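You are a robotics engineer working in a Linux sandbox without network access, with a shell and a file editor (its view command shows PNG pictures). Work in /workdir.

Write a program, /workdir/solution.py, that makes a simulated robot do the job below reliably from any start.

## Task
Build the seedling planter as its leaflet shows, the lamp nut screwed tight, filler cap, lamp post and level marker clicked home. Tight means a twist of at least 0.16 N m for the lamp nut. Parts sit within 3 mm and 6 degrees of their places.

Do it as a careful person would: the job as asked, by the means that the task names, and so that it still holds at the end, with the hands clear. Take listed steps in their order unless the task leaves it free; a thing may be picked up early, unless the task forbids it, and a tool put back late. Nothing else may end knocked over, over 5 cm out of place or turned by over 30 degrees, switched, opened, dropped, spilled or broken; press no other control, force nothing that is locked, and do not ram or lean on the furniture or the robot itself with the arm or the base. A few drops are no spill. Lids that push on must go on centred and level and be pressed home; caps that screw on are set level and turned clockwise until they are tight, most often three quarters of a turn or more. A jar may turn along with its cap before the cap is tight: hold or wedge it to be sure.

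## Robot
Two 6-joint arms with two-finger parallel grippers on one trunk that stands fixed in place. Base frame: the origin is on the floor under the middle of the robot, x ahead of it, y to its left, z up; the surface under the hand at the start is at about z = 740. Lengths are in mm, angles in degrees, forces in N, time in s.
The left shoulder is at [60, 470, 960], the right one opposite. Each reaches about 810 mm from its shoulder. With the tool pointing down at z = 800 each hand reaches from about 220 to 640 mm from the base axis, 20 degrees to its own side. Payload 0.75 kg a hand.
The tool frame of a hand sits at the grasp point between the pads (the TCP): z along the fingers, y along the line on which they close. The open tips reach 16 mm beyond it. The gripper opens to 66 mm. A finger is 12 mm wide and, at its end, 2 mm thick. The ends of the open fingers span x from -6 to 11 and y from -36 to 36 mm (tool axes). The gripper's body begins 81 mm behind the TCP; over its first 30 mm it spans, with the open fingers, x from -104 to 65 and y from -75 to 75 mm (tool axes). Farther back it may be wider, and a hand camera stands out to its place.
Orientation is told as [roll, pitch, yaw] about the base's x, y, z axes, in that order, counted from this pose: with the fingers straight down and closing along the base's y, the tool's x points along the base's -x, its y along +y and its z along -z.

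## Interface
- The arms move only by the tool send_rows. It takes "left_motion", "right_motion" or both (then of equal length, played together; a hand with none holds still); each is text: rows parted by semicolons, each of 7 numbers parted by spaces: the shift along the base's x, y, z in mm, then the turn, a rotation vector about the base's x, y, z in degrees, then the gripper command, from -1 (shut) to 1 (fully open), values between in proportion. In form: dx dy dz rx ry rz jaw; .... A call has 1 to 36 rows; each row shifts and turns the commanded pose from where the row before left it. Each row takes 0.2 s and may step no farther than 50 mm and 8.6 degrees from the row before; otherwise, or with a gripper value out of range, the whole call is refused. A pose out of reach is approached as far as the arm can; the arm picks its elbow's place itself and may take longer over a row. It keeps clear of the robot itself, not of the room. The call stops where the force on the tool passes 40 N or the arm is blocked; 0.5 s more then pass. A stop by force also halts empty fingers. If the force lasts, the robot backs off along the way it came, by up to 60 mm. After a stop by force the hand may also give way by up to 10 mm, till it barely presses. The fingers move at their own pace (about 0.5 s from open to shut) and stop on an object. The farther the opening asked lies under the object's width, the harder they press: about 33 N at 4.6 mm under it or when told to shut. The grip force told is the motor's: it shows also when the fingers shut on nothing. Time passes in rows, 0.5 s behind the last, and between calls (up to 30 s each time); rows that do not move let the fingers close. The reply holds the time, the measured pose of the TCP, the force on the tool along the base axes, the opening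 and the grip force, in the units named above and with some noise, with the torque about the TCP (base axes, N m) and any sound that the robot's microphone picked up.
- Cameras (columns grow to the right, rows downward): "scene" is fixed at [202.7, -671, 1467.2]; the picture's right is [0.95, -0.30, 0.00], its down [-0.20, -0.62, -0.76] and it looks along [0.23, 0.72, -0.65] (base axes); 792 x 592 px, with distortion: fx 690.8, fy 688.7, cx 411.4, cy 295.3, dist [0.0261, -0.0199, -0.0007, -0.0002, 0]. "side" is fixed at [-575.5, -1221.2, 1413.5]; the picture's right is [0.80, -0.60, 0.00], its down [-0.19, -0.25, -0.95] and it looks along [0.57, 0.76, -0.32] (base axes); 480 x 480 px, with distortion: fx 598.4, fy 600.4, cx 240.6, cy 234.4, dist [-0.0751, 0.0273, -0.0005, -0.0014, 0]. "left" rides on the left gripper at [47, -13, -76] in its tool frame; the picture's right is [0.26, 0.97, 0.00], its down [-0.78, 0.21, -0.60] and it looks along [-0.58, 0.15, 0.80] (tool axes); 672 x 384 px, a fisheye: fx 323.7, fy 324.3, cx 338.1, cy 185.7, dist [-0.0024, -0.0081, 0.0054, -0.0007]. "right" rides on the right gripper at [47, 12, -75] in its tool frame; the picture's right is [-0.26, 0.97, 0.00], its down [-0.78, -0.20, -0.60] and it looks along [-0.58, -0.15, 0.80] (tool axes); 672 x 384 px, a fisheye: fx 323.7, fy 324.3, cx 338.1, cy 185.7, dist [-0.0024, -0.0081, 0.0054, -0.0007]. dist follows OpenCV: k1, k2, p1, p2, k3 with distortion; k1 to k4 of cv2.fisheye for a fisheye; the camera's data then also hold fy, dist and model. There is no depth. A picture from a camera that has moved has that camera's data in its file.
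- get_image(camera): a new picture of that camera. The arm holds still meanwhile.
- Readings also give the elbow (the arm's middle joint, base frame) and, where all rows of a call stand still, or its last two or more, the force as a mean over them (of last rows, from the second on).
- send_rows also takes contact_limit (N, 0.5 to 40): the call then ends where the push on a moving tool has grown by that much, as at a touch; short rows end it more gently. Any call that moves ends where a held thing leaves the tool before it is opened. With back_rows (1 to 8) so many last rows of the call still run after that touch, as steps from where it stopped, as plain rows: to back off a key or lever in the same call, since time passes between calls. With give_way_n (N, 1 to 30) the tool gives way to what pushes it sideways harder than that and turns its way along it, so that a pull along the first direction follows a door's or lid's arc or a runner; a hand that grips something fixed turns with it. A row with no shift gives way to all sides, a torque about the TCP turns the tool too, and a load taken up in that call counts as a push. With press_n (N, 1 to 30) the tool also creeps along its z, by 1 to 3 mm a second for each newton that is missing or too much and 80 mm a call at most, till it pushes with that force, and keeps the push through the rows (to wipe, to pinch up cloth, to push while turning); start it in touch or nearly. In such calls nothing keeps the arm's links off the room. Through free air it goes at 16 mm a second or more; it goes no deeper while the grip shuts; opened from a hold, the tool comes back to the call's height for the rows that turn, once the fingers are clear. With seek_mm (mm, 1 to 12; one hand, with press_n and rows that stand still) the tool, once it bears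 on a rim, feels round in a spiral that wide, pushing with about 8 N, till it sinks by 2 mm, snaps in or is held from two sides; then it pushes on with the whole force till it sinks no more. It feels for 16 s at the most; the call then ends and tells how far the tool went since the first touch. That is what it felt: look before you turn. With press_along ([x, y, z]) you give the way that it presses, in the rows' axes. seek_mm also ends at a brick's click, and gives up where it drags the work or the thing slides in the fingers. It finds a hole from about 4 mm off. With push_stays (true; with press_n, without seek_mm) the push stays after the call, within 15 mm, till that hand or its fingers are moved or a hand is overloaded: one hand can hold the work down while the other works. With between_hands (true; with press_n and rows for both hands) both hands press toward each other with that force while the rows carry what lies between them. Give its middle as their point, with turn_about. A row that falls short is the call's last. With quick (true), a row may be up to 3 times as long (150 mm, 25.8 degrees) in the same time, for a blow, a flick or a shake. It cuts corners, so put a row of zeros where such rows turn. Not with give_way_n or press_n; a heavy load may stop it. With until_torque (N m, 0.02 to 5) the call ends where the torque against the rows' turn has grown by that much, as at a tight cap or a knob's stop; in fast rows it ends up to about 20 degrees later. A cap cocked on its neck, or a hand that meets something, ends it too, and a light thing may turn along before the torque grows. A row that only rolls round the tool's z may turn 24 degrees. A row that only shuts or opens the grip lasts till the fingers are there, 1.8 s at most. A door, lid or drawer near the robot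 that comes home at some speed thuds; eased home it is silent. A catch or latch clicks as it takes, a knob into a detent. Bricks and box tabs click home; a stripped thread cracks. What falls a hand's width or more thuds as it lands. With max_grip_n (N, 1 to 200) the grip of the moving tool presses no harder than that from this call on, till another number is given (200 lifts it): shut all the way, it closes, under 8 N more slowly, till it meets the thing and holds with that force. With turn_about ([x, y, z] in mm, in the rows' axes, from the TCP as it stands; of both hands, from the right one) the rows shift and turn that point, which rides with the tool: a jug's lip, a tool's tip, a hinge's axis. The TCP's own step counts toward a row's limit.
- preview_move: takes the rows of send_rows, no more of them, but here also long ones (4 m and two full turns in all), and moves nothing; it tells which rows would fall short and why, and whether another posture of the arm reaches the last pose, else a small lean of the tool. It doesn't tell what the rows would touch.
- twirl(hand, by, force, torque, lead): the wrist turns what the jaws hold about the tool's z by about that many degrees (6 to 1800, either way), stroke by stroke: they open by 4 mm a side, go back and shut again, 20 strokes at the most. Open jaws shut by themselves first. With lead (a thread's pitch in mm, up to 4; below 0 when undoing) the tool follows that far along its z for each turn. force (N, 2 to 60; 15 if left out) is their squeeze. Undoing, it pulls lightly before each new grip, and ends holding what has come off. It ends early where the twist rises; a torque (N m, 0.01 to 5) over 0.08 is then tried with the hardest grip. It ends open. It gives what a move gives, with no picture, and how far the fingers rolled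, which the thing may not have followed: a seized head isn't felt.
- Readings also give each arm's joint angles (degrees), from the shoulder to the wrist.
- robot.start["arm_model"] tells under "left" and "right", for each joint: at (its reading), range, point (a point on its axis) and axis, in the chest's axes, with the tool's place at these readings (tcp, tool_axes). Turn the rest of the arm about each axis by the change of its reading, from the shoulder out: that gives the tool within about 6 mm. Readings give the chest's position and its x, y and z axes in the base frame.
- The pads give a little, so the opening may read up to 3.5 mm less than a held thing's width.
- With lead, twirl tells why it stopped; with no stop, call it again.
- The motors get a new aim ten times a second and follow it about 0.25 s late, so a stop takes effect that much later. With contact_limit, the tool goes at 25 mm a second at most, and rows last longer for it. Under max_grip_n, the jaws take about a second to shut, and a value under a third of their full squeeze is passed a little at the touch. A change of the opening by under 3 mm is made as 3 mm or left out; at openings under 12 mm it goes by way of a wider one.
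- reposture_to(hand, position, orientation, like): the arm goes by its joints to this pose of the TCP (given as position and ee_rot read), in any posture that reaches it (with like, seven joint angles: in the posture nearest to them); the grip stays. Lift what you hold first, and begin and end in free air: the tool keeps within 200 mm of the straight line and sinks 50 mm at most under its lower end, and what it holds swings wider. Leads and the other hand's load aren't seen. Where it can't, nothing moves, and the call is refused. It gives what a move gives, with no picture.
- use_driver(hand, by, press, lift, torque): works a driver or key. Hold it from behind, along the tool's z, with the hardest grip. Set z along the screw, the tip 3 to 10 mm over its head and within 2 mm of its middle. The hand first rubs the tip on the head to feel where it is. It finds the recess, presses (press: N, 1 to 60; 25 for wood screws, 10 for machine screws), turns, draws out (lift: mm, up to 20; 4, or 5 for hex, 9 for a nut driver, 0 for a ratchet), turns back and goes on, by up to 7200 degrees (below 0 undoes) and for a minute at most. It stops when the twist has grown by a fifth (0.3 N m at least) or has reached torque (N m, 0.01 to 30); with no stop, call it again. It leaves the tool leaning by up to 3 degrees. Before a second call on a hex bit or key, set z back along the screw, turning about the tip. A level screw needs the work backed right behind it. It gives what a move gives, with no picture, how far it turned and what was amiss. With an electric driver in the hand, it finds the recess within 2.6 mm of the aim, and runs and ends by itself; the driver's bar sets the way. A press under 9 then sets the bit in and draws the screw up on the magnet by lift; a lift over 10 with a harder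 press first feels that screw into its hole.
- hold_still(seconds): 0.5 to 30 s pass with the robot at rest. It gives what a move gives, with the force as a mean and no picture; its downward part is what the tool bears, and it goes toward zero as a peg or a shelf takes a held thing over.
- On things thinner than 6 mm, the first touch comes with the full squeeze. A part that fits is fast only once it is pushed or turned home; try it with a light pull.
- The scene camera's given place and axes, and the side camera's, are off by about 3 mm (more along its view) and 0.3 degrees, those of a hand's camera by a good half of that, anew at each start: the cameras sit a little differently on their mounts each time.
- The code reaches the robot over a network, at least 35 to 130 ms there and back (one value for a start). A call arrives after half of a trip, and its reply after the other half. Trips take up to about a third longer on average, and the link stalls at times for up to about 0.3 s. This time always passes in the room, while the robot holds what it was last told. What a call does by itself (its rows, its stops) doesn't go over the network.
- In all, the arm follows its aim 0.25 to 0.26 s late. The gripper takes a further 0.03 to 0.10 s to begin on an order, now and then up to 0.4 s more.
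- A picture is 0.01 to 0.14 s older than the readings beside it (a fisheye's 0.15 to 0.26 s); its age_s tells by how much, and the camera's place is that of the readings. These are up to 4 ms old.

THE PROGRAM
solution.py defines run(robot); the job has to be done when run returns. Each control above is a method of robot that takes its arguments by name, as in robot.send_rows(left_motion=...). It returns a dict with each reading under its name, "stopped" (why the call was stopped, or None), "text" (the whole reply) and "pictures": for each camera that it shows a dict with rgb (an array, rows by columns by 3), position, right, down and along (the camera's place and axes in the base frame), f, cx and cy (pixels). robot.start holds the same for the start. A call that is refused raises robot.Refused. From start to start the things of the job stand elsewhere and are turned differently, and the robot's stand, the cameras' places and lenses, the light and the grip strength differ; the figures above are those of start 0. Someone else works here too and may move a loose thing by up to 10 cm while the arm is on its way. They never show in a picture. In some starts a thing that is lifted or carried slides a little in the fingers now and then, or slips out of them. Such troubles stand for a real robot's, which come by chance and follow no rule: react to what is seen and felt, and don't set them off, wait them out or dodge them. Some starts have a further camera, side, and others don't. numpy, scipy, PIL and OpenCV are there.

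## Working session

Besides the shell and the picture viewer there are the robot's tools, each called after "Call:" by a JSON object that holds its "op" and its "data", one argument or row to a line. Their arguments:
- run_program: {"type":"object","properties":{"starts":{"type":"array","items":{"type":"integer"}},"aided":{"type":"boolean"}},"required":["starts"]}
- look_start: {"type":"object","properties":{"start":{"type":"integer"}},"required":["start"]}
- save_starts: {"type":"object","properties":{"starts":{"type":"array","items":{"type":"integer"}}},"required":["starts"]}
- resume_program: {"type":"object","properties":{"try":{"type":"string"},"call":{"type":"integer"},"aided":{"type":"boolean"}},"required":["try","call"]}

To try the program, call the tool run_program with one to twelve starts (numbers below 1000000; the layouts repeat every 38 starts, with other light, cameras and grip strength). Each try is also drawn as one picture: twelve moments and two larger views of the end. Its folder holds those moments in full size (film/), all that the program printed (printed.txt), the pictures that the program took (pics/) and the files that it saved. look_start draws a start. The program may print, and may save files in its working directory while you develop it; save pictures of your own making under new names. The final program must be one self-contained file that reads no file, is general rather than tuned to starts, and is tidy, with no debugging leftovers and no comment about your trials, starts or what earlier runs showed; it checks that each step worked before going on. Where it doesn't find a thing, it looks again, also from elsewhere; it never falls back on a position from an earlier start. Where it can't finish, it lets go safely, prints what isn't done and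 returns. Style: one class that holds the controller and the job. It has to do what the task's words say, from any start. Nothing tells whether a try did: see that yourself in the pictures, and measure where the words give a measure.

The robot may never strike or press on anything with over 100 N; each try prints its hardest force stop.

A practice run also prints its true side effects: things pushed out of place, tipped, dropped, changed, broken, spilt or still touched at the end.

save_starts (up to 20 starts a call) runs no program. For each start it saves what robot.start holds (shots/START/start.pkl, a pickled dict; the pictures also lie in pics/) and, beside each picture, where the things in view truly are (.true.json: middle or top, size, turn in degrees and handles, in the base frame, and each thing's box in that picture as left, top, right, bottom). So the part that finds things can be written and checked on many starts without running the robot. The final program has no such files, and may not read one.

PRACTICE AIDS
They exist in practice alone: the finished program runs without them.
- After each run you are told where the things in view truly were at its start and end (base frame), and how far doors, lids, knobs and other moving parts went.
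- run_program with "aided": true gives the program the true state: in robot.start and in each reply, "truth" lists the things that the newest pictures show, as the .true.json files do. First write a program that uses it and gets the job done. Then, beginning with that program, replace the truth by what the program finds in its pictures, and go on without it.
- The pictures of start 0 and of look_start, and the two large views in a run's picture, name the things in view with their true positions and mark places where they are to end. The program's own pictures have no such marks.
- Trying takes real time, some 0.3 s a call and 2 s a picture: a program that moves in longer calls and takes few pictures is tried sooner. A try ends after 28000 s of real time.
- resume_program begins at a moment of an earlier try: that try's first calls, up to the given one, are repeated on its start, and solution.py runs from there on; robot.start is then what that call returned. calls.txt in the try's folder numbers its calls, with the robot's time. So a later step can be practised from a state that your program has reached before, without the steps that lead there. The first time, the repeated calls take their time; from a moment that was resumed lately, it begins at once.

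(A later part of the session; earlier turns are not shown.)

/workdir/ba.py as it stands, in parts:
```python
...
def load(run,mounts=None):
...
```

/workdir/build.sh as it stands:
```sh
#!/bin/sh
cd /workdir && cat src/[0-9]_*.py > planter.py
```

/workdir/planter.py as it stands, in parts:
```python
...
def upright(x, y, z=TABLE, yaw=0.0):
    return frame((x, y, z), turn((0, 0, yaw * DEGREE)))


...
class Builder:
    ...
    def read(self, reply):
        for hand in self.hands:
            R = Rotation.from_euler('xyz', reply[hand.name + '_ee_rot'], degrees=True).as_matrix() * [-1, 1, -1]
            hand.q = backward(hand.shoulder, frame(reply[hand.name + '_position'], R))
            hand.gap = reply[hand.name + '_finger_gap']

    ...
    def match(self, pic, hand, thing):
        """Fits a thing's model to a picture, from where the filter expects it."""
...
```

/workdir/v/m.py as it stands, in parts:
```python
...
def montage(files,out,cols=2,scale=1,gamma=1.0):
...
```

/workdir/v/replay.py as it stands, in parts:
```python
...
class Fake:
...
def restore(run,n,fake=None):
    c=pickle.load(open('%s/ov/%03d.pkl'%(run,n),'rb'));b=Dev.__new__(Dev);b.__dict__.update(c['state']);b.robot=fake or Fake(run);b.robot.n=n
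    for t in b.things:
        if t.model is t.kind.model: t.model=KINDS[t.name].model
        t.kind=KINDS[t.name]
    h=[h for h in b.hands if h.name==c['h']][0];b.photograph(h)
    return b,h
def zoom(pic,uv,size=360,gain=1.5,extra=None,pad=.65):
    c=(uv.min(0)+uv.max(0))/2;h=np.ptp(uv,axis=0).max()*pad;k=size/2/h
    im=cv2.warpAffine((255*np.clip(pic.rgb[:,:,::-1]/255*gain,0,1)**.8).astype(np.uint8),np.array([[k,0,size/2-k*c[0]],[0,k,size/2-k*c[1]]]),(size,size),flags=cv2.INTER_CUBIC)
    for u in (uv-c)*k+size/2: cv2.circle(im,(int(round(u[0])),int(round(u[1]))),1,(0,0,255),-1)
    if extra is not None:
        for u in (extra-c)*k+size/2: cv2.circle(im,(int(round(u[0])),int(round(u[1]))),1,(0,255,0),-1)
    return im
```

```bash
cd /workdir && cat src/5_plan.py src/6_job.py
```

```text
    # ------------------------------------------------------------ planning

    def obstacles(self, *but):
        """The models of all that stands about, with the inverses of their poses and their middles."""
        placed_models = [(t.model, self.pose(t)) for t in self.things if t.base is not None and all(t is not b for b in but)]
        return [(model, inverse(T), apply(T, model.middle)) for model, T in placed_models + self.fixtures]

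    def clearance(self, balls, obstacles):
        """The least distance from these balls (base frame) to the obstacles, up to 30 mm."""
        P, radius, least = balls[:, :3], balls[:, 3], 30.0
        for model, to_model, middle in obstacles:
            near = norm(P - middle) - radius < model.size + least
            if near.any():
                least = min(least, (distance(model.parts, apply(to_model, P[near])) - radius[near]).min())
        return least

    def room(self, hand, tool, balls, obstacles):
        """How clear of the table and the obstacles the forearm and these balls (tool's frame) are."""
        points = forward(hand.shoulder, backward(hand.shoulder, tool))[1]
        balls = np.vstack([np.c_[apply(tool, balls[:, :3]), balls[:, 3]],
                           np.c_[np.linspace(points[2], points[3], 7), np.full(7, 45)]])
        return min(self.clearance(balls, obstacles), (balls[:, 2] - balls[:, 3]).min() - TABLE)

    def strain(self, hand, *tools):
        """A cost for how near to its limits the arm is at these poses of the tool."""
        worst = 0
        for tool in tools:
            q = backward(hand.shoulder + self.x[hand.slot][12:15], tool) - self.x[hand.slot][:6]
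            if (q < LIMITS[0]).any() or (q > LIMITS[1]).any():
                return np.inf
            q = q / DEGREE
            worst = max(worst, (max(-42 - q[2], 0) / 18) ** 2 + (max(32 - q[4], 0) / 15) ** 2 + (q[3] / 70) ** 2
                        + (max(abs(q[5]) - 150, 0) / 25) ** 2 + (max(q[1] - 58, 0) / 10) ** 2)
        return worst

    def plan(self, thing, goal, rise, hands=None):
        """The best way to carry a thing to a goal that it meets from rise above: cost, hand, grasp, goal and width."""
        start, obstacles, options = self.pose(thing), self.obstacles(thing), []
        for hand, (point, across, width), tilt in itertools.product(hands or self.hands, thing.kind.grips, TILTS):
            yaws = np.arange(0, 360, 15) if across is None else np.array([across, across + 180])
            turns = np.arange(0, 360, 360 // thing.kind.fold)
            picks, places = {}, {}
            for yaw in yaws:
                tool = start @ grasp(point, yaw, tilt)
                picks[yaw] = self.strain(hand, tool, backed(tool, HOVER), lifted(tool, 40)) + awkwardness(tool) / 3
            for yaw in np.unique((yaws[:, None] + turns) % 360):
                tool = goal @ grasp(point, yaw, tilt)
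                places[yaw] = self.strain(hand, tool, lifted(tool, rise)) + awkwardness(tool)
            for yaw, spin in itertools.product(yaws, turns):
                cost = picks[yaw] + places[(yaw + spin) % 360]
                if cost < np.inf:
                    options.append((cost + abs(wrap(yaw_of(goal) + spin - yaw_of(start))) / 600,
                                    hand, point, width, tilt, yaw, spin))
        best, rooms = Bag(cost=np.inf), {}
        for cost, hand, point, width, tilt, yaw, spin in sorted(options, key=lambda option: option[0]):
            if cost > best.cost:
                break
            for end, pose, angle, spare in (('pick', start, yaw, PICK_SPARE), ('place', goal, (yaw + spin) % 360, PLACE_SPARE)):
                key = end, hand.name, point, tilt, angle
                if key not in rooms:
                    tool = pose @ grasp(point, angle, tilt)
                    balls = hand_balls(min(width + spare, 66))
                    balls[:, 3] -= 6 * (balls[:, 2] > 0)
                    rooms[key] = self.room(hand, lifted(tool, thing.kind.drop * (end == 'place')), balls, obstacles)
                cost += np.inf if rooms[key] < 1 else (max(8 - rooms[key], 0) / 4) ** 2
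            if cost < best.cost:
                best = Bag(cost=cost, hand=hand, grasp=grasp(point, yaw, tilt), spin=upright(0, 0, 0, spin), width=width)
        return best

    def raised(self, hand, tool, height):
        """The tool's pose lifted to at least that height, and drawn in as far as the arm's reach asks."""
        tool = lifted(tool, max(height - tool[2, 3], 0))
        inward = unit((hand.shoulder - tool[:3, 3]) * [1, 1, 0])
        for _ in range(40):
            if backward(hand.shoulder, tool)[2] > -58 * DEGREE or height == 0:
                break
            tool = frame(6 * inward) @ tool
        return tool

    def travel(self, hand, goal):
        """Takes the tool to a true pose, no higher than is needed to pass over what stands between."""
        for other in self.hands:
            if other is not hand and other.out:
                self.rest(other)
        hand.out = True
        start, obstacles = self.pose(hand), self.obstacles(hand.held)
        balls = hand_balls(max(hand.opening, hand.gap))
        if hand.held:
            P = apply(inverse(start) @ self.pose(hand.held), hand.held.model.P)
            balls = np.vstack([balls, np.c_[P, np.zeros(len(P))][::len(P) // 150 + 1]])
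        ends = [self.room(hand, tool, balls, obstacles) for tool in (start, goal)]
        offset = self.joints(hand, goal) - backward(hand.shoulder, goal)
        best = None
        for height in [0, *np.arange(min(start[2, 3], goal[2, 3]) + 25, 1130, 25)]:
            over = [self.raised(hand, tool, height) for tool in (start, goal)]
            path = [backward(hand.shoulder, tool) for tool in straight(start, over[0])]
            across = [backward(hand.shoulder, tool) for tool in over]
            path += list(np.linspace(*across, int(abs(across[1] - across[0]) @ [35, 35, 25, 10, 12, 8]) + 2))
            path += [backward(hand.shoulder, tool) for tool in straight(over[1], goal)]
            if np.min(np.array(path)[:, 4]) < 8 * DEGREE:
                continue
            spare = np.inf
            for q in path:
                tool = forward(hand.shoulder, q)[0]
                need = min(16, *(room - 1 + 0.1 * norm(tool[:3, 3] - end[:3, 3]) for room, end in zip(ends, (start, goal))))
                spare = min(spare, self.room(hand, tool, balls, obstacles) - need)
                if best and spare < best[0]:
                    break
            if best is None or spare > best[0]:
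                best = spare, path
            if spare >= 0:
                break
        if best is None or best[0] < -10:
            raise Trouble('no free way for the %s hand' % hand.name)
        path = np.array(best[1])
        path += np.linspace(hand.q - path[0], offset, len(path))
        self.drive(hand, paced(hand.shoulder, path))

    def rest(self, hand):
        """Takes a hand out of the other's way."""
        others_out = [other.out for other in self.hands]
        for other in self.hands:
            other.out = False
        self.travel(hand, frame(hand.shoulder * [1, 0.9, 0] + [230, 0, 990]) @ pointing(0, 0))
        for other, out in zip(self.hands, others_out):
            other.out = out and other is not hand

    def view(self, hand, point, distance=300, avoid=()):
        """Takes a hand to where its camera sees a point well, from another side than the directions in avoid."""
        obstacles, balls, here, options = self.obstacles(hand.held), hand_balls(66), hand.q, []
        for yaw, tilt, far in itertools.product(range(-180, 180, 20), (-15, 0, 15, 30), (1, 1.2, 1.45)):
            tool = pointing(yaw, tilt)
            sight = tool[:3, :3] @ unit(np.array([-0.42 if hand.held is None else -0.25, 0, 1]))
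            tool[:3, 3] = point - far * distance * sight - tool[:3, :3] @ hand.mount[:3, 3]
            cost = self.strain(hand, tool)
            if cost < np.inf:
                cost += 4 * (far - 1) + norm(backward(hand.shoulder, tool) - here) / 2 + (tilt / 40) ** 2
                options.append((cost + sum(4 * math.exp(-(norm(sight - s) / 0.35) ** 2) for s in avoid), tool, sight))
        for _, tool, sight in sorted(options, key=lambda option: option[0]):
            if self.room(hand, tool, balls, obstacles) > 25 + 40 * bool(hand.held) and tool[2, 3] > self.floor:
                self.travel(hand, tool)
                return sight
        return None

    # ------------------------------------------------------------ handling

    def find(self, thing):
        """Looks for a thing where it last was, and then all over the table."""
        sights = []
        last = [] if thing.base is None else [(self.pose(thing)[:2, 3], far) for far in (250, 300, 330)]
        for spot, far in last + [(np.array(spot), 280) for spot in SEARCH_SPOTS]:
            hand = min(self.hands, key=lambda h: norm(h.shoulder[:2] - spot) + 1000 * bool(h.held) - 80 * h.out)
            sights.append(self.view(hand, np.r_[spot, TABLE + 20], far, [s for s in sights[-2:] if s is not None]))
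            if sights[-1] is not None and self.look(hand, thing):
                return
        raise Trouble('the %s is not to be found' % thing.name)

    def pick(self, thing, way):
        """Grips a thing by a planned way, aiming anew from just above it."""
        hand, planned = way.hand, self.pose(thing)
        hand.opening = 66
        self.travel(hand, backed(planned @ way.grasp, HOVER))
        for _ in range(3):
            if not self.look(hand, thing):
                thing.known = thing.parent is not None
                raise Trouble('the %s is not where it was' % thing.name)
            if norm(self.pose(thing)[:3, 3] - planned[:3, 3]) > 20:
                raise Trouble('the %s has been moved' % thing.name)
            above = backed(self.pose(thing) @ way.grasp, HOVER)
            if norm(difference(self.pose(hand), above)[:2]) < 6:
                break
            self.glide(hand, above)
        tool = self.pose(thing) @ way.grasp
        hand.opening = min(way.width + PICK_SPARE, 66)
        self.glide(hand, backed(tool, 22))
        self.glide(hand, backed(tool, 3), 8)
        self.settle(hand, tool, PINCH, 0.9)
        base = inverse(self.pose(hand)) @ self.pose(thing)
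        self.grip(hand, 0)
        if abs(hand.gap - way.width + 1.5) > 4:
            self.let_go(hand, way.width + PICK_SPARE)
            raise Trouble('the %s was missed' % thing.name)
        base[1, 3] -= apply(base @ way.grasp, PINCH)[1]
        self.put(thing, hand, base, [1, 1, 1, 1, 1, 1.5 * (thing.kind.fold < 24)])
        hand.held = thing

    def let_go(self, hand, opening):
        """Opens the fingers and draws them back."""
        self.grip(hand, min(opening, 66))
        hand.held = None
        self.glide(hand, backed(self.pose(hand), 30), free=False)

    def check_hold(self, hand):
        if hand.gap < 2:
            thing, hand.held = hand.held, None
            self.put(thing, None, upright(*self.pose(thing)[:2, 3]), [20, 20, 1, 1, 1, 0])
            thing.known = False
            raise Trouble('the %s slipped out' % thing.name)

    def tool_for(self, hand, parent, seat, rise):
        """The tool's pose that holds its thing rise above a seat in the parent's frame."""
        held = hand.held
        return self.pose(parent) @ seat @ frame((0, 0, rise)) @ inverse(held.base @ nudge(self.x[held.slot]))

    def miss(self, thing, parent, seat):
        """Where a thing is from its seat."""
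        return difference(self.pose(parent) @ seat, self.pose(thing))

    def park(self, thing, corridor):
        """Sets a thing down at a free spot outside the corridor."""
        start = self.pose(thing)
        obstacles = self.obstacles(thing) + corridor
        spots = [np.array([x, y, TABLE + 10]) for x in range(262, 480, 18) for y in range(-420, 560, 18)]
        spots = [s for s in spots if self.clearance(np.r_[s, thing.model.hi[0] + 12][None], obstacles) >= 30]
        for spot in sorted(spots, key=lambda s: norm(s - start[:3, 3]) + s[0])[:40:3]:
            seat = upright(*spot[:2], yaw=yaw_of(start))
            way = self.plan(thing, seat, 40)
            if way.cost < 6:
                break
        else:
            raise Trouble('no place to set the %s aside' % thing.name)
        hand, seat = way.hand, seat @ way.spin
        self.pick(thing, way)
        self.glide(hand, lifted(self.pose(hand), 22), free=False)
        self.check_hold(hand)
        self.travel(hand, self.tool_for(hand, None, seat, 20))
        self.check_hold(hand)
        self.loosen(thing, [1.5, 1.5, 1.5, 2, 2, 0])
        self.look(hand, thing)
        self.glide(hand, self.tool_for(hand, None, seat, -1.5), 7, free=False)
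        here = self.pose(thing)
        self.put(thing, None, upright(*here[:2, 3], yaw=yaw_of(here)), [2, 2, 0.3, 0.1, 0.1, 3 * (thing.kind.fold < 24)])
        self.let_go(hand, way.width + PICK_SPARE)

    # ------------------------------------------------------------ the job

    def survey(self):
        """Finds the cameras' mounts and the parts."""
        for hand in self.hands:
            hand.mount = fit_mount(self.photograph(hand), hand.mount, hand.gap)
            self.look(hand)
        for hand, spots in zip(self.hands[::-1], SURVEY[::-1]):
            for spot in spots:
                if self.view(hand, np.r_[spot, TABLE + 20]) is not None:
                    self.look(hand)
        for thing in self.things:
            if not thing.known:
                self.find(thing)
        self.floor = 0
        trough = self.pose(self.the('trough'))
        self.fixtures.append((LEAFLET, upright(max(trough[0, 3] + 110, 705), trough[1, 3])))

    def trough_route(self):
        """The roomiest way to slide the trough to the workplace, where both arms reach all of it."""
        trough = self.the('trough')
        start, swing = self.pose(trough), wrap(yaw_of(WORKPLACE) - yaw_of(self.pose(trough)))
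        large = self.obstacles(*[t for t in self.things if t.name not in ('deck', 'head')])
        P = trough.model.P[trough.model.P[:, 2] > 55][::3] * [1, 1, 0.2]
        routes = []
        for x, y in itertools.product((430, 460, 490), range(-20, 110, 12)):
            marks = np.array([(*start[:2, 3], 0), (x, y, 0.15), ((x + WORKPLACE[0, 3]) / 2, y, 0.6), (*WORKPLACE[:2, 3], 1)])
            marks = np.vstack([np.linspace(a, b, 10)[1:] for a, b in zip(marks, marks[1:])])
            route = [upright(mx, my, yaw=yaw_of(start) + share * swing) for mx, my, share in marks]
            room = [self.clearance(np.c_[apply(T, P), np.zeros(len(P))], large) for T in route[2:]]
            routes.append((min(room) + 0.3 * np.mean(room) + 0.02 * x - 0.02 * abs(y - start[1, 3]), route))
        return max(routes, key=lambda entry: entry[0])[1]

    def in_the_way(self, route):
        corridor = [(self.the('trough').model, inverse(T), T[:3, 3]) for T in route]
        things = [t for t in self.things if t.parent is None and t.model.size < 60 and self.clearance(
            np.r_[self.pose(t)[:2, 3], TABLE + 3, t.model.hi[0]][None], corridor) < 18]
        return things, corridor

    def slide_trough(self, route):
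        trough, best = self.the('trough'), Bag(cost=np.inf)
        obstacles = self.obstacles(trough)
        for hand, (point, _, width), yaw, tilt in itertools.product(self.hands, trough.kind.grips, (0, 180), TILTS[:7]):
            grip = grasp(point, yaw, tilt)
            tools = [backed(self.pose(trough) @ grip, HOVER)] + [T @ grip for T in route[::4] + route[-1:]]
            cost = self.strain(hand, *tools) + (point[0] / 60) ** 2 + (tilt / 25) ** 2
            if cost < best.cost and min(self.room(hand, tool, hand_balls(25), obstacles) for tool in tools) > 8:
                best = Bag(cost=cost, hand=hand, grasp=grip, width=width)
        if best.cost == np.inf:
            raise Trouble('no way to slide the trough')
        hand = best.hand
        self.pick(trough, best)
        path = [hand.q] + [self.joints(hand, self.tool_for(hand, None, T, 0.5)) for T in route]
        self.drive(hand, paced(hand.shoulder, np.array(path)), free=False)
        self.glide(hand, self.tool_for(hand, None, route[-1], 0), free=False)
        here = self.pose(trough)
        self.put(trough, None, upright(*here[:2, 3], yaw=yaw_of(here)), [8, 8, 0.3, 0.1, 0.1, 6])
        self.let_go(hand, best.width + PICK_SPARE)
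        hand.opening = 66
        self.find(trough)

    def fetch_trough(self):
        route = self.trough_route()
        things, corridor = self.in_the_way(route)
        for thing in things:
            self.park(thing, corridor)
        self.slide_trough(route)

    def steps(self):
        return [self.survey, self.fetch_trough]


def run(robot):
    Builder(robot).build()
```

```bash
cd /workdir && cat v/replay.py v/t5.py dbg.py v/m.py v/z.py; ls runs/007_start1 runs/007_start1/pics runs/007_start1/ov; cat runs/007_start1/printed.txt | cut -c1-220 | head -120; cat runs/007_start1/calls.txt | cut -c1-150 | head -30
```

```text
"""offline re-look: usage run call... ; uses saved state before/after"""
import sys;sys.path.insert(0,'/workdir')
from devrun import *
import glob
from PIL import Image
class Fake:
    def __init__(s,run):
        s.run=run;s.log={l['n']:l for l in pickle.load(open(run+'/log.pkl','rb'))};s.n=0;s.files=sorted(glob.glob(run+'/pics/*.png'))
    def get_image(s,camera):
        l=s.log[s.n];p=dict(l['pic'][camera]);k=s.n-min(s.log)+1
        f=[f for f in s.files if int(os.path.basename(f).split('_')[0]) in (s.n,) and camera in f] or [f for f in s.files if int(os.path.basename(f).split('_')[0])==k and camera in f]
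        p['rgb']=np.array(Image.open(f[0]).convert('RGB'));return {'pictures':{camera:p}}
def restore(run,n,fake=None):
    c=pickle.load(open('%s/ov/%03d.pkl'%(run,n),'rb'));b=Dev.__new__(Dev);b.__dict__.update(c['state']);b.robot=fake or Fake(run);b.robot.n=n
    for t in b.things:
        if t.model is t.kind.model: t.model=KINDS[t.name].model
        t.kind=KINDS[t.name]
    h=[h for h in b.hands if h.name==c['h']][0];b.photograph(h)
    return b,h
def zoom(pic,uv,size=360,gain=1.5,extra=None,pad=.65):
    c=(uv.min(0)+uv.max(0))/2;h=np.ptp(uv,axis=0).max()*pad;k=size/2/h
    im=cv2.warpAffine((255*np.clip(pic.rgb[:,:,::-1]/255*gain,0,1)**.8).astype(np.uint8),np.array([[k,0,size/2-k*c[0]],[0,k,size/2-k*c[1]]]),(size,size),flags=cv2.INTER_CUBIC)
    for u in (uv-c)*k+size/2: cv2.circle(im,(int(round(u[0])),int(round(u[1]))),1,(0,0,255),-1)
    if extra is not None:
        for u in (extra-c)*k+size/2: cv2.circle(im,(int(round(u[0])),int(round(u[1]))),1,(0,255,0),-1)
    return im
import sys;sys.path.insert(0,'/workdir')
from v.replay import *
import v.m as M
run='runs/007_start1';F=Fake(run);out=[]
for n in (11,13,15,47,49,51,53,55,57):
    b,h=restore(run,n,F)
    for k,t in enumerate(b.all('dome')):
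        b.put(t,None,upright(*[(331.5,-271.5),(409,-374),(560,-380.5),(746,-355)][k]),[2,2,.1,.1,.1,0])
    for t in b.all('dome'):
        f=b.match(b.pic,h,t)
        if f and f.share>.7 and len(out)<15:
            o,c=find_edges(b.pic,f.edges,4);out.append(zoom(b.pic,f.edges.uv,extra=(f.edges.uv+o[:,None]*f.edges.normal)[c>.05]));cv2.putText(out[-1],'%d %.2f'%(n,f.support),(5,15),0,.5,(0,255,255))
M.montage(out,'v/a.png',5)
"""debug helpers: overlay of fits"""
import planter
from planter import *
np.set_printoptions(precision=2,suppress=True,linewidth=200)
def overlay(pic,fits,scale=1.5,gamma=.75,text=''):
    im=cv2.resize((255*(np.clip(pic.rgb[:,:,::-1]-3,0,255)/255.)**gamma).astype(np.uint8),None,fx=scale,fy=scale,interpolation=cv2.INTER_CUBIC)
    for name,f,ok in fits:
        e=f.edges
        for u,b in zip((e.uv+.5)*scale-.5,e.border):
            im[int(np.clip(round(u[1]),0,im.shape[0]-1)),int(np.clip(round(u[0]),0,im.shape[1]-1))]=((0,255,0) if b else (0,255,255)) if ok else (0,0,255)
        c=e.uv.mean(0)*scale;cv2.putText(im,'%s %.2f %.2f'%(name[:4],f.support,f.contrast),(int(c[0])-30,int(e.uv[:,1].max()*scale)+10),0,.36,(255,255,0) if ok else (0,0,255),1)
    cv2.putText(im,text,(5,15),0,.5,(0,255,255),1)
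    return im
def fmt(T): return '(%.1f,%.1f,%.1f y%.1f l%.1f)'%(*T[:3,3],yaw_of(T),lean_of(T))
import sys,cv2,numpy as np
def montage(files,out,cols=2,scale=1,gamma=1.0):
    ims=[]
    for f in files:
        im=cv2.imread(f) if isinstance(f,str) else f
        if scale!=1: im=cv2.resize(im,None,fx=scale,fy=scale,interpolation=cv2.INTER_CUBIC if scale>1 else cv2.INTER_AREA)
        if gamma!=1: im=(255*(im/255.)**gamma).astype(np.uint8)
        if isinstance(f,str): cv2.putText(im,f.split('/')[-1][:-4],(5,15),0,.5,(0,255,255),1)
        ims.append(im)
    h=max(i.shape[0] for i in ims);w=max(i.shape[1] for i in ims)
    ims=[cv2.copyMakeBorder(i,0,h-i.shape[0],0,w-i.shape[1],0) for i in ims]
    while len(ims)%cols: ims.append(np.zeros_like(ims[0]))
    cv2.imwrite(out,np.vstack([np.hstack(ims[i:i+cols]) for i in range(0,len(ims),cols)]))
if __name__=='__main__':
    montage(sys.argv[5:],sys.argv[1],int(sys.argv[2]),float(sys.argv[3]),float(sys.argv[4]))
import sys,cv2,numpy as np
def zoom(f,x0,y0,x1,y1,s,gamma=.8,grid=20):
    im=cv2.imread(f) if isinstance(f,str) else f
    im=cv2.resize(im[y0:y1,x0:x1],None,fx=s,fy=s,interpolation=cv2.INTER_CUBIC)
    im=(255*(im/255.)**gamma).astype(np.uint8)
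    if grid:
        for x in range((x0//grid+1)*grid,x1,grid):
            X=int((x-x0+.5)*s);cv2.line(im,(X,0),(X,8),(0,255,255));cv2.putText(im,str(x),(X-12,20),0,.4,(0,255,255))
        for y in range((y0//grid+1)*grid,y1,grid):
            Y=int((y-y0+.5)*s);cv2.line(im,(0,Y),(8,Y),(0,255,255));cv2.putText(im,str(y),(10,Y+4),0,.4,(0,255,255))
    return im
if __name__=='__main__':
    a=sys.argv
    cv2.imwrite(a[1],zoom(a[2],*map(int,a[3:7]),float(a[7]),float(a[8]) if len(a)>8 else .8))
runs/007_start1:
calls.txt
ck_057.pkl
film
film.png
log.pkl
ov
pics
printed.txt
solution.py

runs/007_start1/ov:
002.jpg
002.pkl
004.jpg
004.pkl
007.jpg
007.pkl
009.jpg
009.pkl
011.jpg
011.pkl
013.jpg
013.pkl
015.jpg
015.pkl
018.jpg
018.pkl
020.jpg
020.pkl
022.jpg
022.pkl
024.jpg
024.pkl
026.jpg
026.pkl
028.jpg
028.pkl
030.jpg
030.pkl
032.jpg
032.pkl
034.jpg
034.pkl
036.jpg
036.pkl
038.jpg
038.pkl
040.jpg
040.pkl
042.jpg
042.pkl
044.jpg
044.pkl
047.jpg
047.pkl
049.jpg
049.pkl
051.jpg
051.pkl
053.jpg
053.pkl
055.jpg
055.pkl
057.jpg
057.pkl

runs/007_start1/pics:
000_left.json
000_left.png
000_right.json
000_right.png
000_scene.json
000_scene.png
000_side.json
000_side.png
001_left.json
001_left.png
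002_left.json
002_left.png
003_right.json
003_right.png
004_right.json
004_right.png
008_right.json
008_right.png
011_right.json
011_right.png
013_right.json
013_right.png
016_right.json
016_right.png
018_right.json
018_right.png
022_left.json
022_left.png
025_left.json
025_left.png
027_left.json
027_left.png
030_left.json
030_left.png
032_left.json
032_left.png
035_left.json
035_left.png
037_left.json
037_left.png
040_left.json
040_left.png
042_left.json
042_left.png
045_left.json
045_left.png
047_left.json
047_left.png
050_left.json
050_left.png
053_left.json
053_left.png
055_left.json
055_left.png
060_right.json
060_right.png
062_right.json
062_right.png
065_right.json
065_right.png
067_right.json
067_right.png
070_right.json
070_right.png
072_right.json
072_right.png
#2  look l  +deck +pump +pot +pot +plug +float +cap +nut +marker
#4  look r  +trough +head +post +dome
#5    drive l 10 mv [ 28.9 -30.4  46.2   0.3 -18.9  28. ] err [ 0.42 -0.75 -0.33 -0.18  0.86  0.55] tcp [-1.6  1.5  4.7] 
#6    drive r 7 mv [ -0.   16.4 -11.    0.6  -8.1   1.7] err [-0.   -0.16  1.45  0.22 -0.91 -0.13] tcp [-1.8 -1.2 -6.2] 
#7  look r 
#8    drive r 6 mv [  2.3  -0.9  -2.7 -12.4  -5.4   3. ] err [ 0.04  0.2  -0.79 -0.36 -0.04  0.03] tcp [2.2 1.8 3. ] 
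#9  look r 
#10    drive r 8 mv [-21.3  -7.6  16.4  12.7   0.6  -1.9] err [ 0.1  -0.09  0.09 -0.36  0.89  0.  ] tcp [-2.7 -2.2  0.3] 
#11  look r  +dome +dome
#12    drive r 7 mv [ -7.5  -3.5   2.7 -10.8 -10.2  -5.3] err [-0.18  0.28 -0.25  0.39  0.13 -0.21] tcp [ 0.6 -0.1 -1.4] 
#13  look r 
#14    drive r 9 mv [  4.7 -24.3  37.7  10.8  -3.4  22.9] err [ 0.34 -1.22 -0.22 -0.4   0.48  0.7 ] tcp [-1.   0.3  8.6] 
#15  look r 
#16    drive r 9 mv [-19.3 -21.5  18.2   0.5   4.3 -59.9] err [-0.83  0.06 -0.92  1.28  1.   -0.92] tcp [0.8 1.  4.5] 
#17    drive l 12 mv [-32.7  47.  -49.9   0.2   3.2   7.4] err [ 0.01  0.97  0.9  -0.36 -0.72 -0.15] tcp [ -1.9   0.2 -12.7] 
#18  look l  +pot +plug
#19    drive l 6 mv [  7.9  -8.3   7.4  -0.9 -15.5   8.4] err [-0.07  0.88  0.48 -0.61 -0.76  0.35] tcp [-0.8 -2.4 -9.7] 
#20  look l  +pot
#21    drive l 8 mv [15.6  0.7  0.1  1.8 13.6 -5.2] err [-0.09 -0.21  0.43  0.09 -0.21  0.13] tcp [-1.4  0.1 -0.6] 
#22  look l  +plug +plug
#23    drive l 9 mv [ 17.7  28.4 -48.3  -0.   19.8  -2.6] err [-0.05  0.32 -0.51  0.16  0.4  -0.38] tcp [ 0.1  0.1 -0.4] 
#24  look l 
#25    drive l 9 mv [  1.8 -36.   58.3  -0.4  -7.5   2.2] err [ 0.22 -0.54 -0.51 -0.02  0.01 -0.2 ] tcp [2.3 1.3 5.6] 
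#26  look l 
#27    drive l 13 mv [-52.9   0.9  -5.5   0.3  -9.3   7.6] err [-0.05  0.09 -0.43 -0.08  0.27  0.16] tcp [ 0.1 -1.2  1.6] 
#28  look l !dome[] d=
#29    drive l 12 mv [ -3.1  14.  -13.6  13.2  -8.3 -66.5] err [-0.5  -0.09  0.71  0.86 -0.74 -0.15] tcp [-1.7 -1.1 -2.3] 
#30  look l !dome[] d=
#31    drive l 10 mv [ 32.2  -9.8  18.7 -25.1 -29.5  81.2] err [ 0.24  0.56 -0.2  -1.46  0.7   0.68] tcp [-1.3 -0.9 -4.4] 
#32  look l !dome[] d=
#33    drive l 13 mv [  2.  -19.7  13.5  12.6  34.   55.3] err [ 0.57  0.03 -1.25 -0.36  1.69  0.29] tcp [0.8 2.  6.1] 
#34  look l !dome[] d=
#35    drive l 20 mv [  -9.2   19.9  -24.7    0.3    4.2 -129. ] err [-0.61 -0.12  0.49  1.64 -1.2  -0.86] tcp [ 2.3 -0.4 -1.4] 
#36  look l !dome[] d=
#37    drive l 12 mv [ 23.4  14.5 -15.9  -9.8 -10.4  85.5] err [ 0.02  0.52 -0.18 -0.9   0.38  0.04] tcp [-0.9 -2.6 -3.8] 
#38  look l !dome[] d=
#39    drive l 15 mv [ 22.2 -32.9  39.4   9.1   5.5 100.5] err [-0.16  0.15 -0.74  0.29  2.14 -0.5 ] tcp [-3.8 -0.9  2.7] 
#40  look l !dome[] d=
#41    drive l 25 mv [ -18.6    8.3   -9.7   -0.4   -0.2 -178.4] err [-0.   -0.81  0.61  0.32 -2.09  0.04] tcp [4.1 0.7 2.8] 
#42  look l !dome[] d=
#43    drive l 12 mv [ 16.2  17.6 -17.6  -8.7 -10.4  78.7] err [ 0.16  0.59 -0.26 -1.05  0.25  0.44] tcp [ 0.8 -1.7 -3.4] 
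#44  look l !dome[] d=
#45    drive l 12 mv [-22.8 -46.1  48.4   9.5   9.8 -45.8] err [ 0.35 -2.1   1.25  0.47 -0.37  0.23] tcp [-5.   4.1  2.1] 
#46    drive r 20 mv [  12.3   36.8  -34.9   13.8    0.4 -111.4] err [-0.08  2.47 -1.28 -0.31  2.05  0.5 ] tcp [ -0.5  -1.5 -11.8] 
#47  look r !dome[0.58/0.44/26] d=
#48    drive r 12 mv [ -0.3  -5.8   6.   -4.9 -17.4  59. ] err [-0.24  0.35  0.74  0.74 -1.11 -1.41] tcp [ 0.5  0.1 -5.8] 
#49  look r !dome[0.65/0.77/74] d=
#50    drive r 12 mv [ 13.   32.4 -54.4 -19.6  21.7  78.4] err [ 0.28 -1.9   3.07 -0.84 -3.13  0.66] tcp [0.8 1.1 4.3] 
#51  look r !dome[0.59/0.55/74] d=
#52    drive r 15 mv [  3.9 -45.6  62.2   9.6  -2.6  83. ] err [ 1.13  0.31 -1.64 -1.52  1.05  1.52] tcp [2.1 3.9 6.6] 
#53  look r !dome[0.61/0.53/66] d=
#54    drive r 25 mv [ -35.2   23.7  -30.7    1.5    7.3 -195.6] err [-1.09  1.67 -2.82  2.3   2.76 -1.47] tcp [ 2.6 -0.6  1.3] 
#55  look r !dome[0.30/0.47/74] d= LOST dome
#56    drive r 12 mv [  2.2   0.6   6.5   1.5 -23.3  61.4] err [-0.51 -0.4   2.    0.48 -1.48 -1.43] tcp [-3.3 -3.8 -7. ] 
#57  look r !dome[0.68/0.73/74] d=
Traceback (most recent call last):
  File "/workdir/devrun.py", line 66, in guard
    try: f()
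         ~^^
  File "solution.py", line 6, in f
    b.survey();b.show();b.checkpoint('survey')
    ~~~~~~~~^^
  File "/workdir/planter.py", line 1151, in survey
    self.find(thing)
    ~~~~~~~~~^^^^^^^
  File "/workdir/planter.py", line 1059, in find
    raise Trouble('the %s is not to be found' % thing.name)
planter.Trouble: the dome is not to be found
#57 CHECKPOINT end t=111 real 149
trough(549.6,37.4,739.9 y-98.9 l0.1); deck(542.2,278.1,740.3 y4.8 l0.1); head(527.4,-290.7,740.4 y179.6 l0.1); post(679.4,-298.5,739.8 y-0.6 l0.1); pump(390.9,162.4,740.0 y65.8 l0.1); pot(336.2,300.3,740.2 y0.0 l0.0); po
left off [ 0.01 -0.07  0.18 -0.    2.51  0.68] sag [ 0.    0.01  0.01  0.07 -0.08  0.  ] shift [ 4.82 -0.94  1.4 ] lag [[-0.45, 0.37, -0.03, 0.64, -0.53, -0.55], [0.11, 0.76, 0.81, 0.06, 0.22, 0.08]]
right off [ 0.06  0.5  -0.23 -0.75  1.82 -1.84] sag [ 0.   -0.01 -0.01  0.03 -0.11  0.  ] shift [-2.11 -1.38  3.37] lag [[0.55, -0.77, 0.34, -1.68, -1.39, 1.11], [0.15, 0.66, 0.15, 0.23, 0.09, 0.25]]
1 0.1 s get_image
2 0.3 s get_image
3 2.5 s get_image
4 2.7 s get_image
5 6.8 s send_rows
6 9.2 s send_rows
7 9.3 s get_image
8 11.9 s send_rows
9 12.1 s get_image
10 15.1 s send_rows
11 15.2 s get_image
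12 18.0 s send_rows
13 18.1 s get_image
14 21.2 s send_rows
15 21.3 s get_image
16 24.4 s send_rows
17 27.9 s send_rows
18 28.0 s get_image
19 30.8 s send_rows
20 30.9 s get_image
21 33.8 s send_rows
22 34.0 s get_image
23 37.1 s send_rows
24 37.3 s get_image
25 40.4 s send_rows
26 40.5 s get_image
27 44.4 s send_rows
28 44.5 s get_image
29 48.2 s send_rows
30 48.4 s get_image
```

View /workdir/start0/pics/000_scene.png

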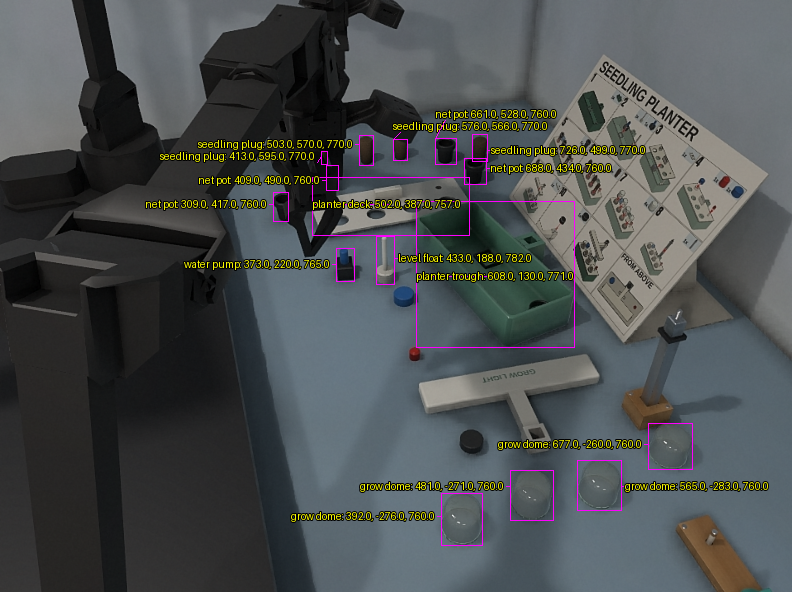

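```bash
cd /workdir && python - <<'E'
import re
s=open('v/replay.py').read()
a=s.index("class Fake:");b=s.index("def restore")
s=s[:a]+'''class Fake:
    def __init__(s,run):
        s.run=run;s.log={l['n']:l for l in pickle.load(open(run+'/log.pkl','rb'))};s.n=0
        files=sorted([f for f in glob.glob(run+'/pics/*.png') if 'left' in f or 'right' in f],key=lambda f:int(os.path.basename(f).split('_')[0]))
        calls=[n for n in sorted(s.log) if s.log[n]['name']=='get_image' and s.log[n]['kw']['camera'] in('left','right')]
        s.files=dict(zip(calls,files[-len(calls):]))
    def get_image(s,camera):
        l=s.log[s.n];p=dict(l['pic'][camera]);assert camera in s.files[s.n]
        p['rgb']=np.array(Image.open(s.files[s.n]).convert('RGB'));return {'pictures':{camera:p}}
'''+s[b:]
open('v/replay.py','w').write(s)
E
./build.sh && python v/t5.py
```

```text
(no output)
```

View /workdir/v/a.png

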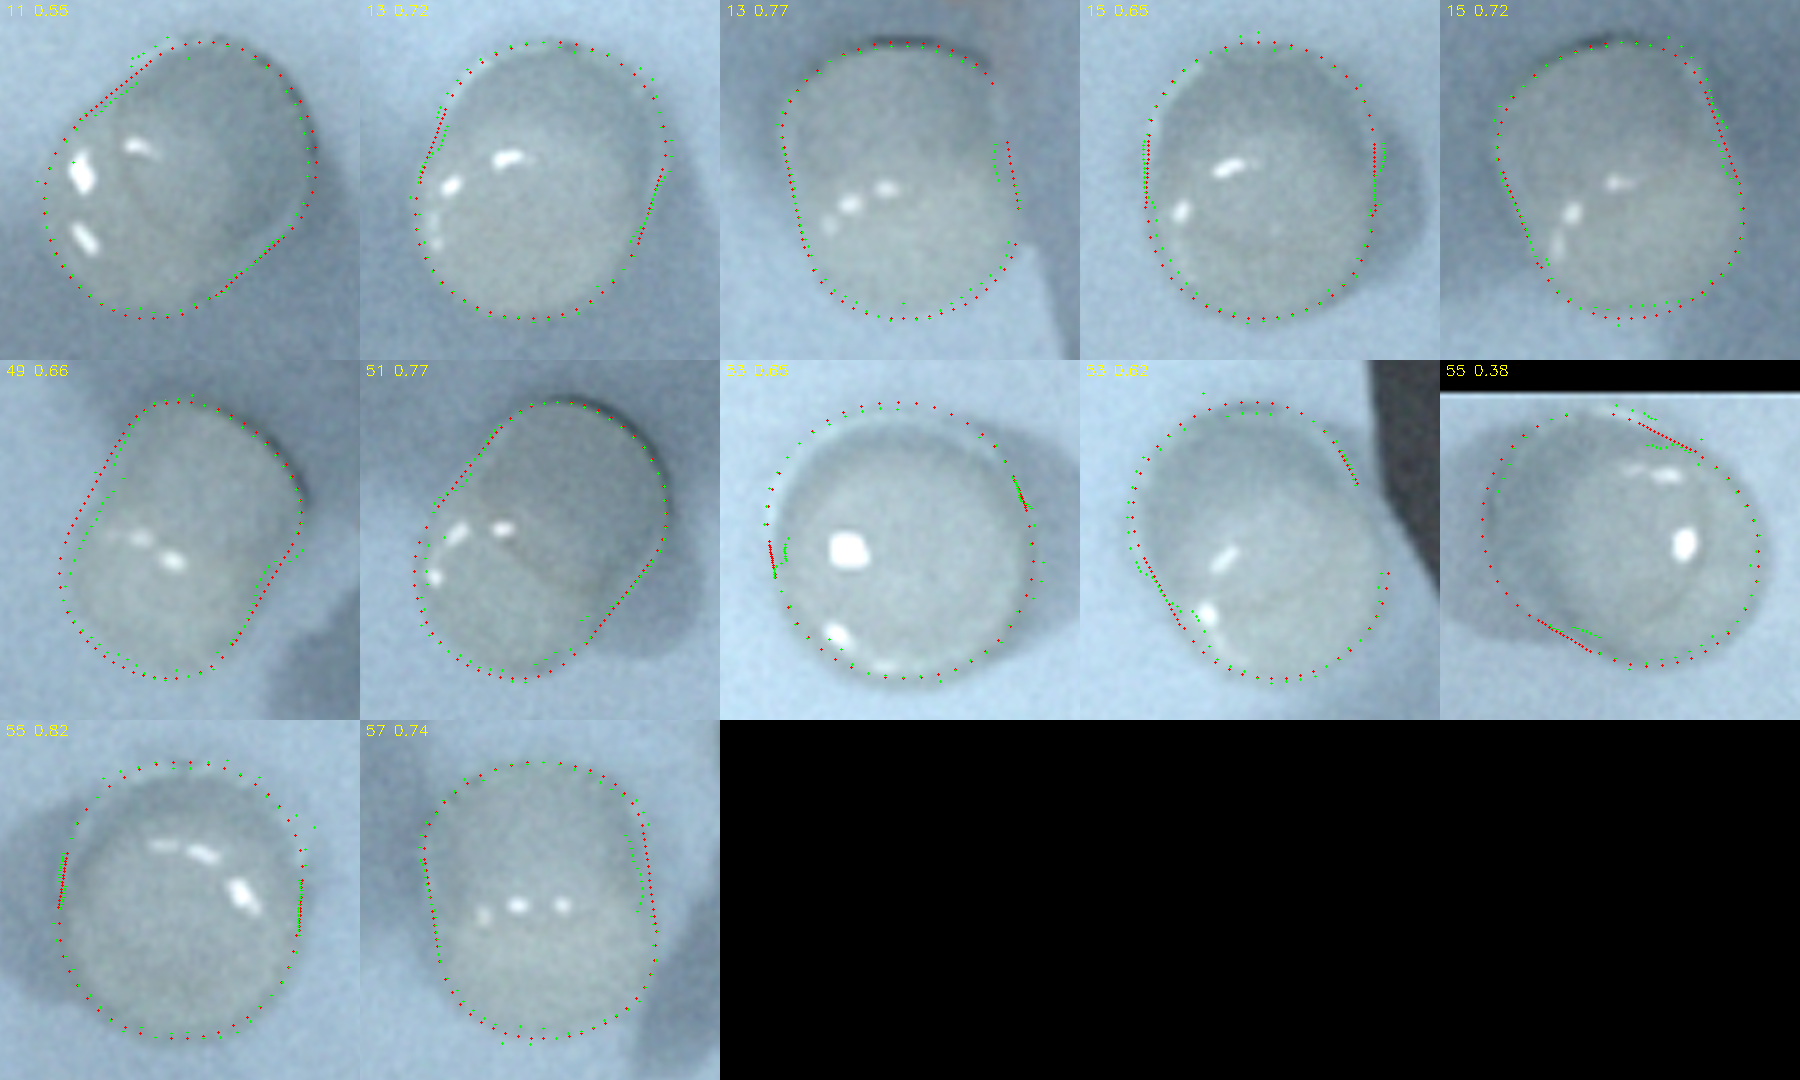

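```bash
cd /workdir && cat > v/t6.py <<'E'
import sys;sys.path.insert(0,'/workdir')
from v.replay import *
import v.m as M
run='runs/007_start1';F=Fake(run);out=[]
for n in (11,13,15,47,49,51,53,55,57):
    b,h=restore(run,n,F)
    for k,t in enumerate(b.all('dome')):
        b.put(t,None,upright(*[(331.5,-271.5),(409,-374),(560,-380.5),(746,-355)][k]),[2,2,.1,.1,.1,0])
    for t in b.all('dome'):
        f=b.match(b.pic,h,t)
        if f and f.share>.7 and len(out)<15:
            L=b.pic.linear;hue=cv2.GaussianBlur(L[...,1],(0,0),.8)/cv2.GaussianBlur(L[...,0],(0,0),.8)
            p=Bag(rgb=np.repeat(np.clip((hue[...,None]+.05)/.25,0,1)*255,3,2).astype(np.float32))
            out.append(zoom(p,f.edges.uv,gain=1));cv2.putText(out[-1],'%d %.2f'%(n,f.support),(5,15),0,.5,(0,255,255))
M.montage(out,'v/a.png',5)
E
python v/t6.py
```

```text
(no output)
```

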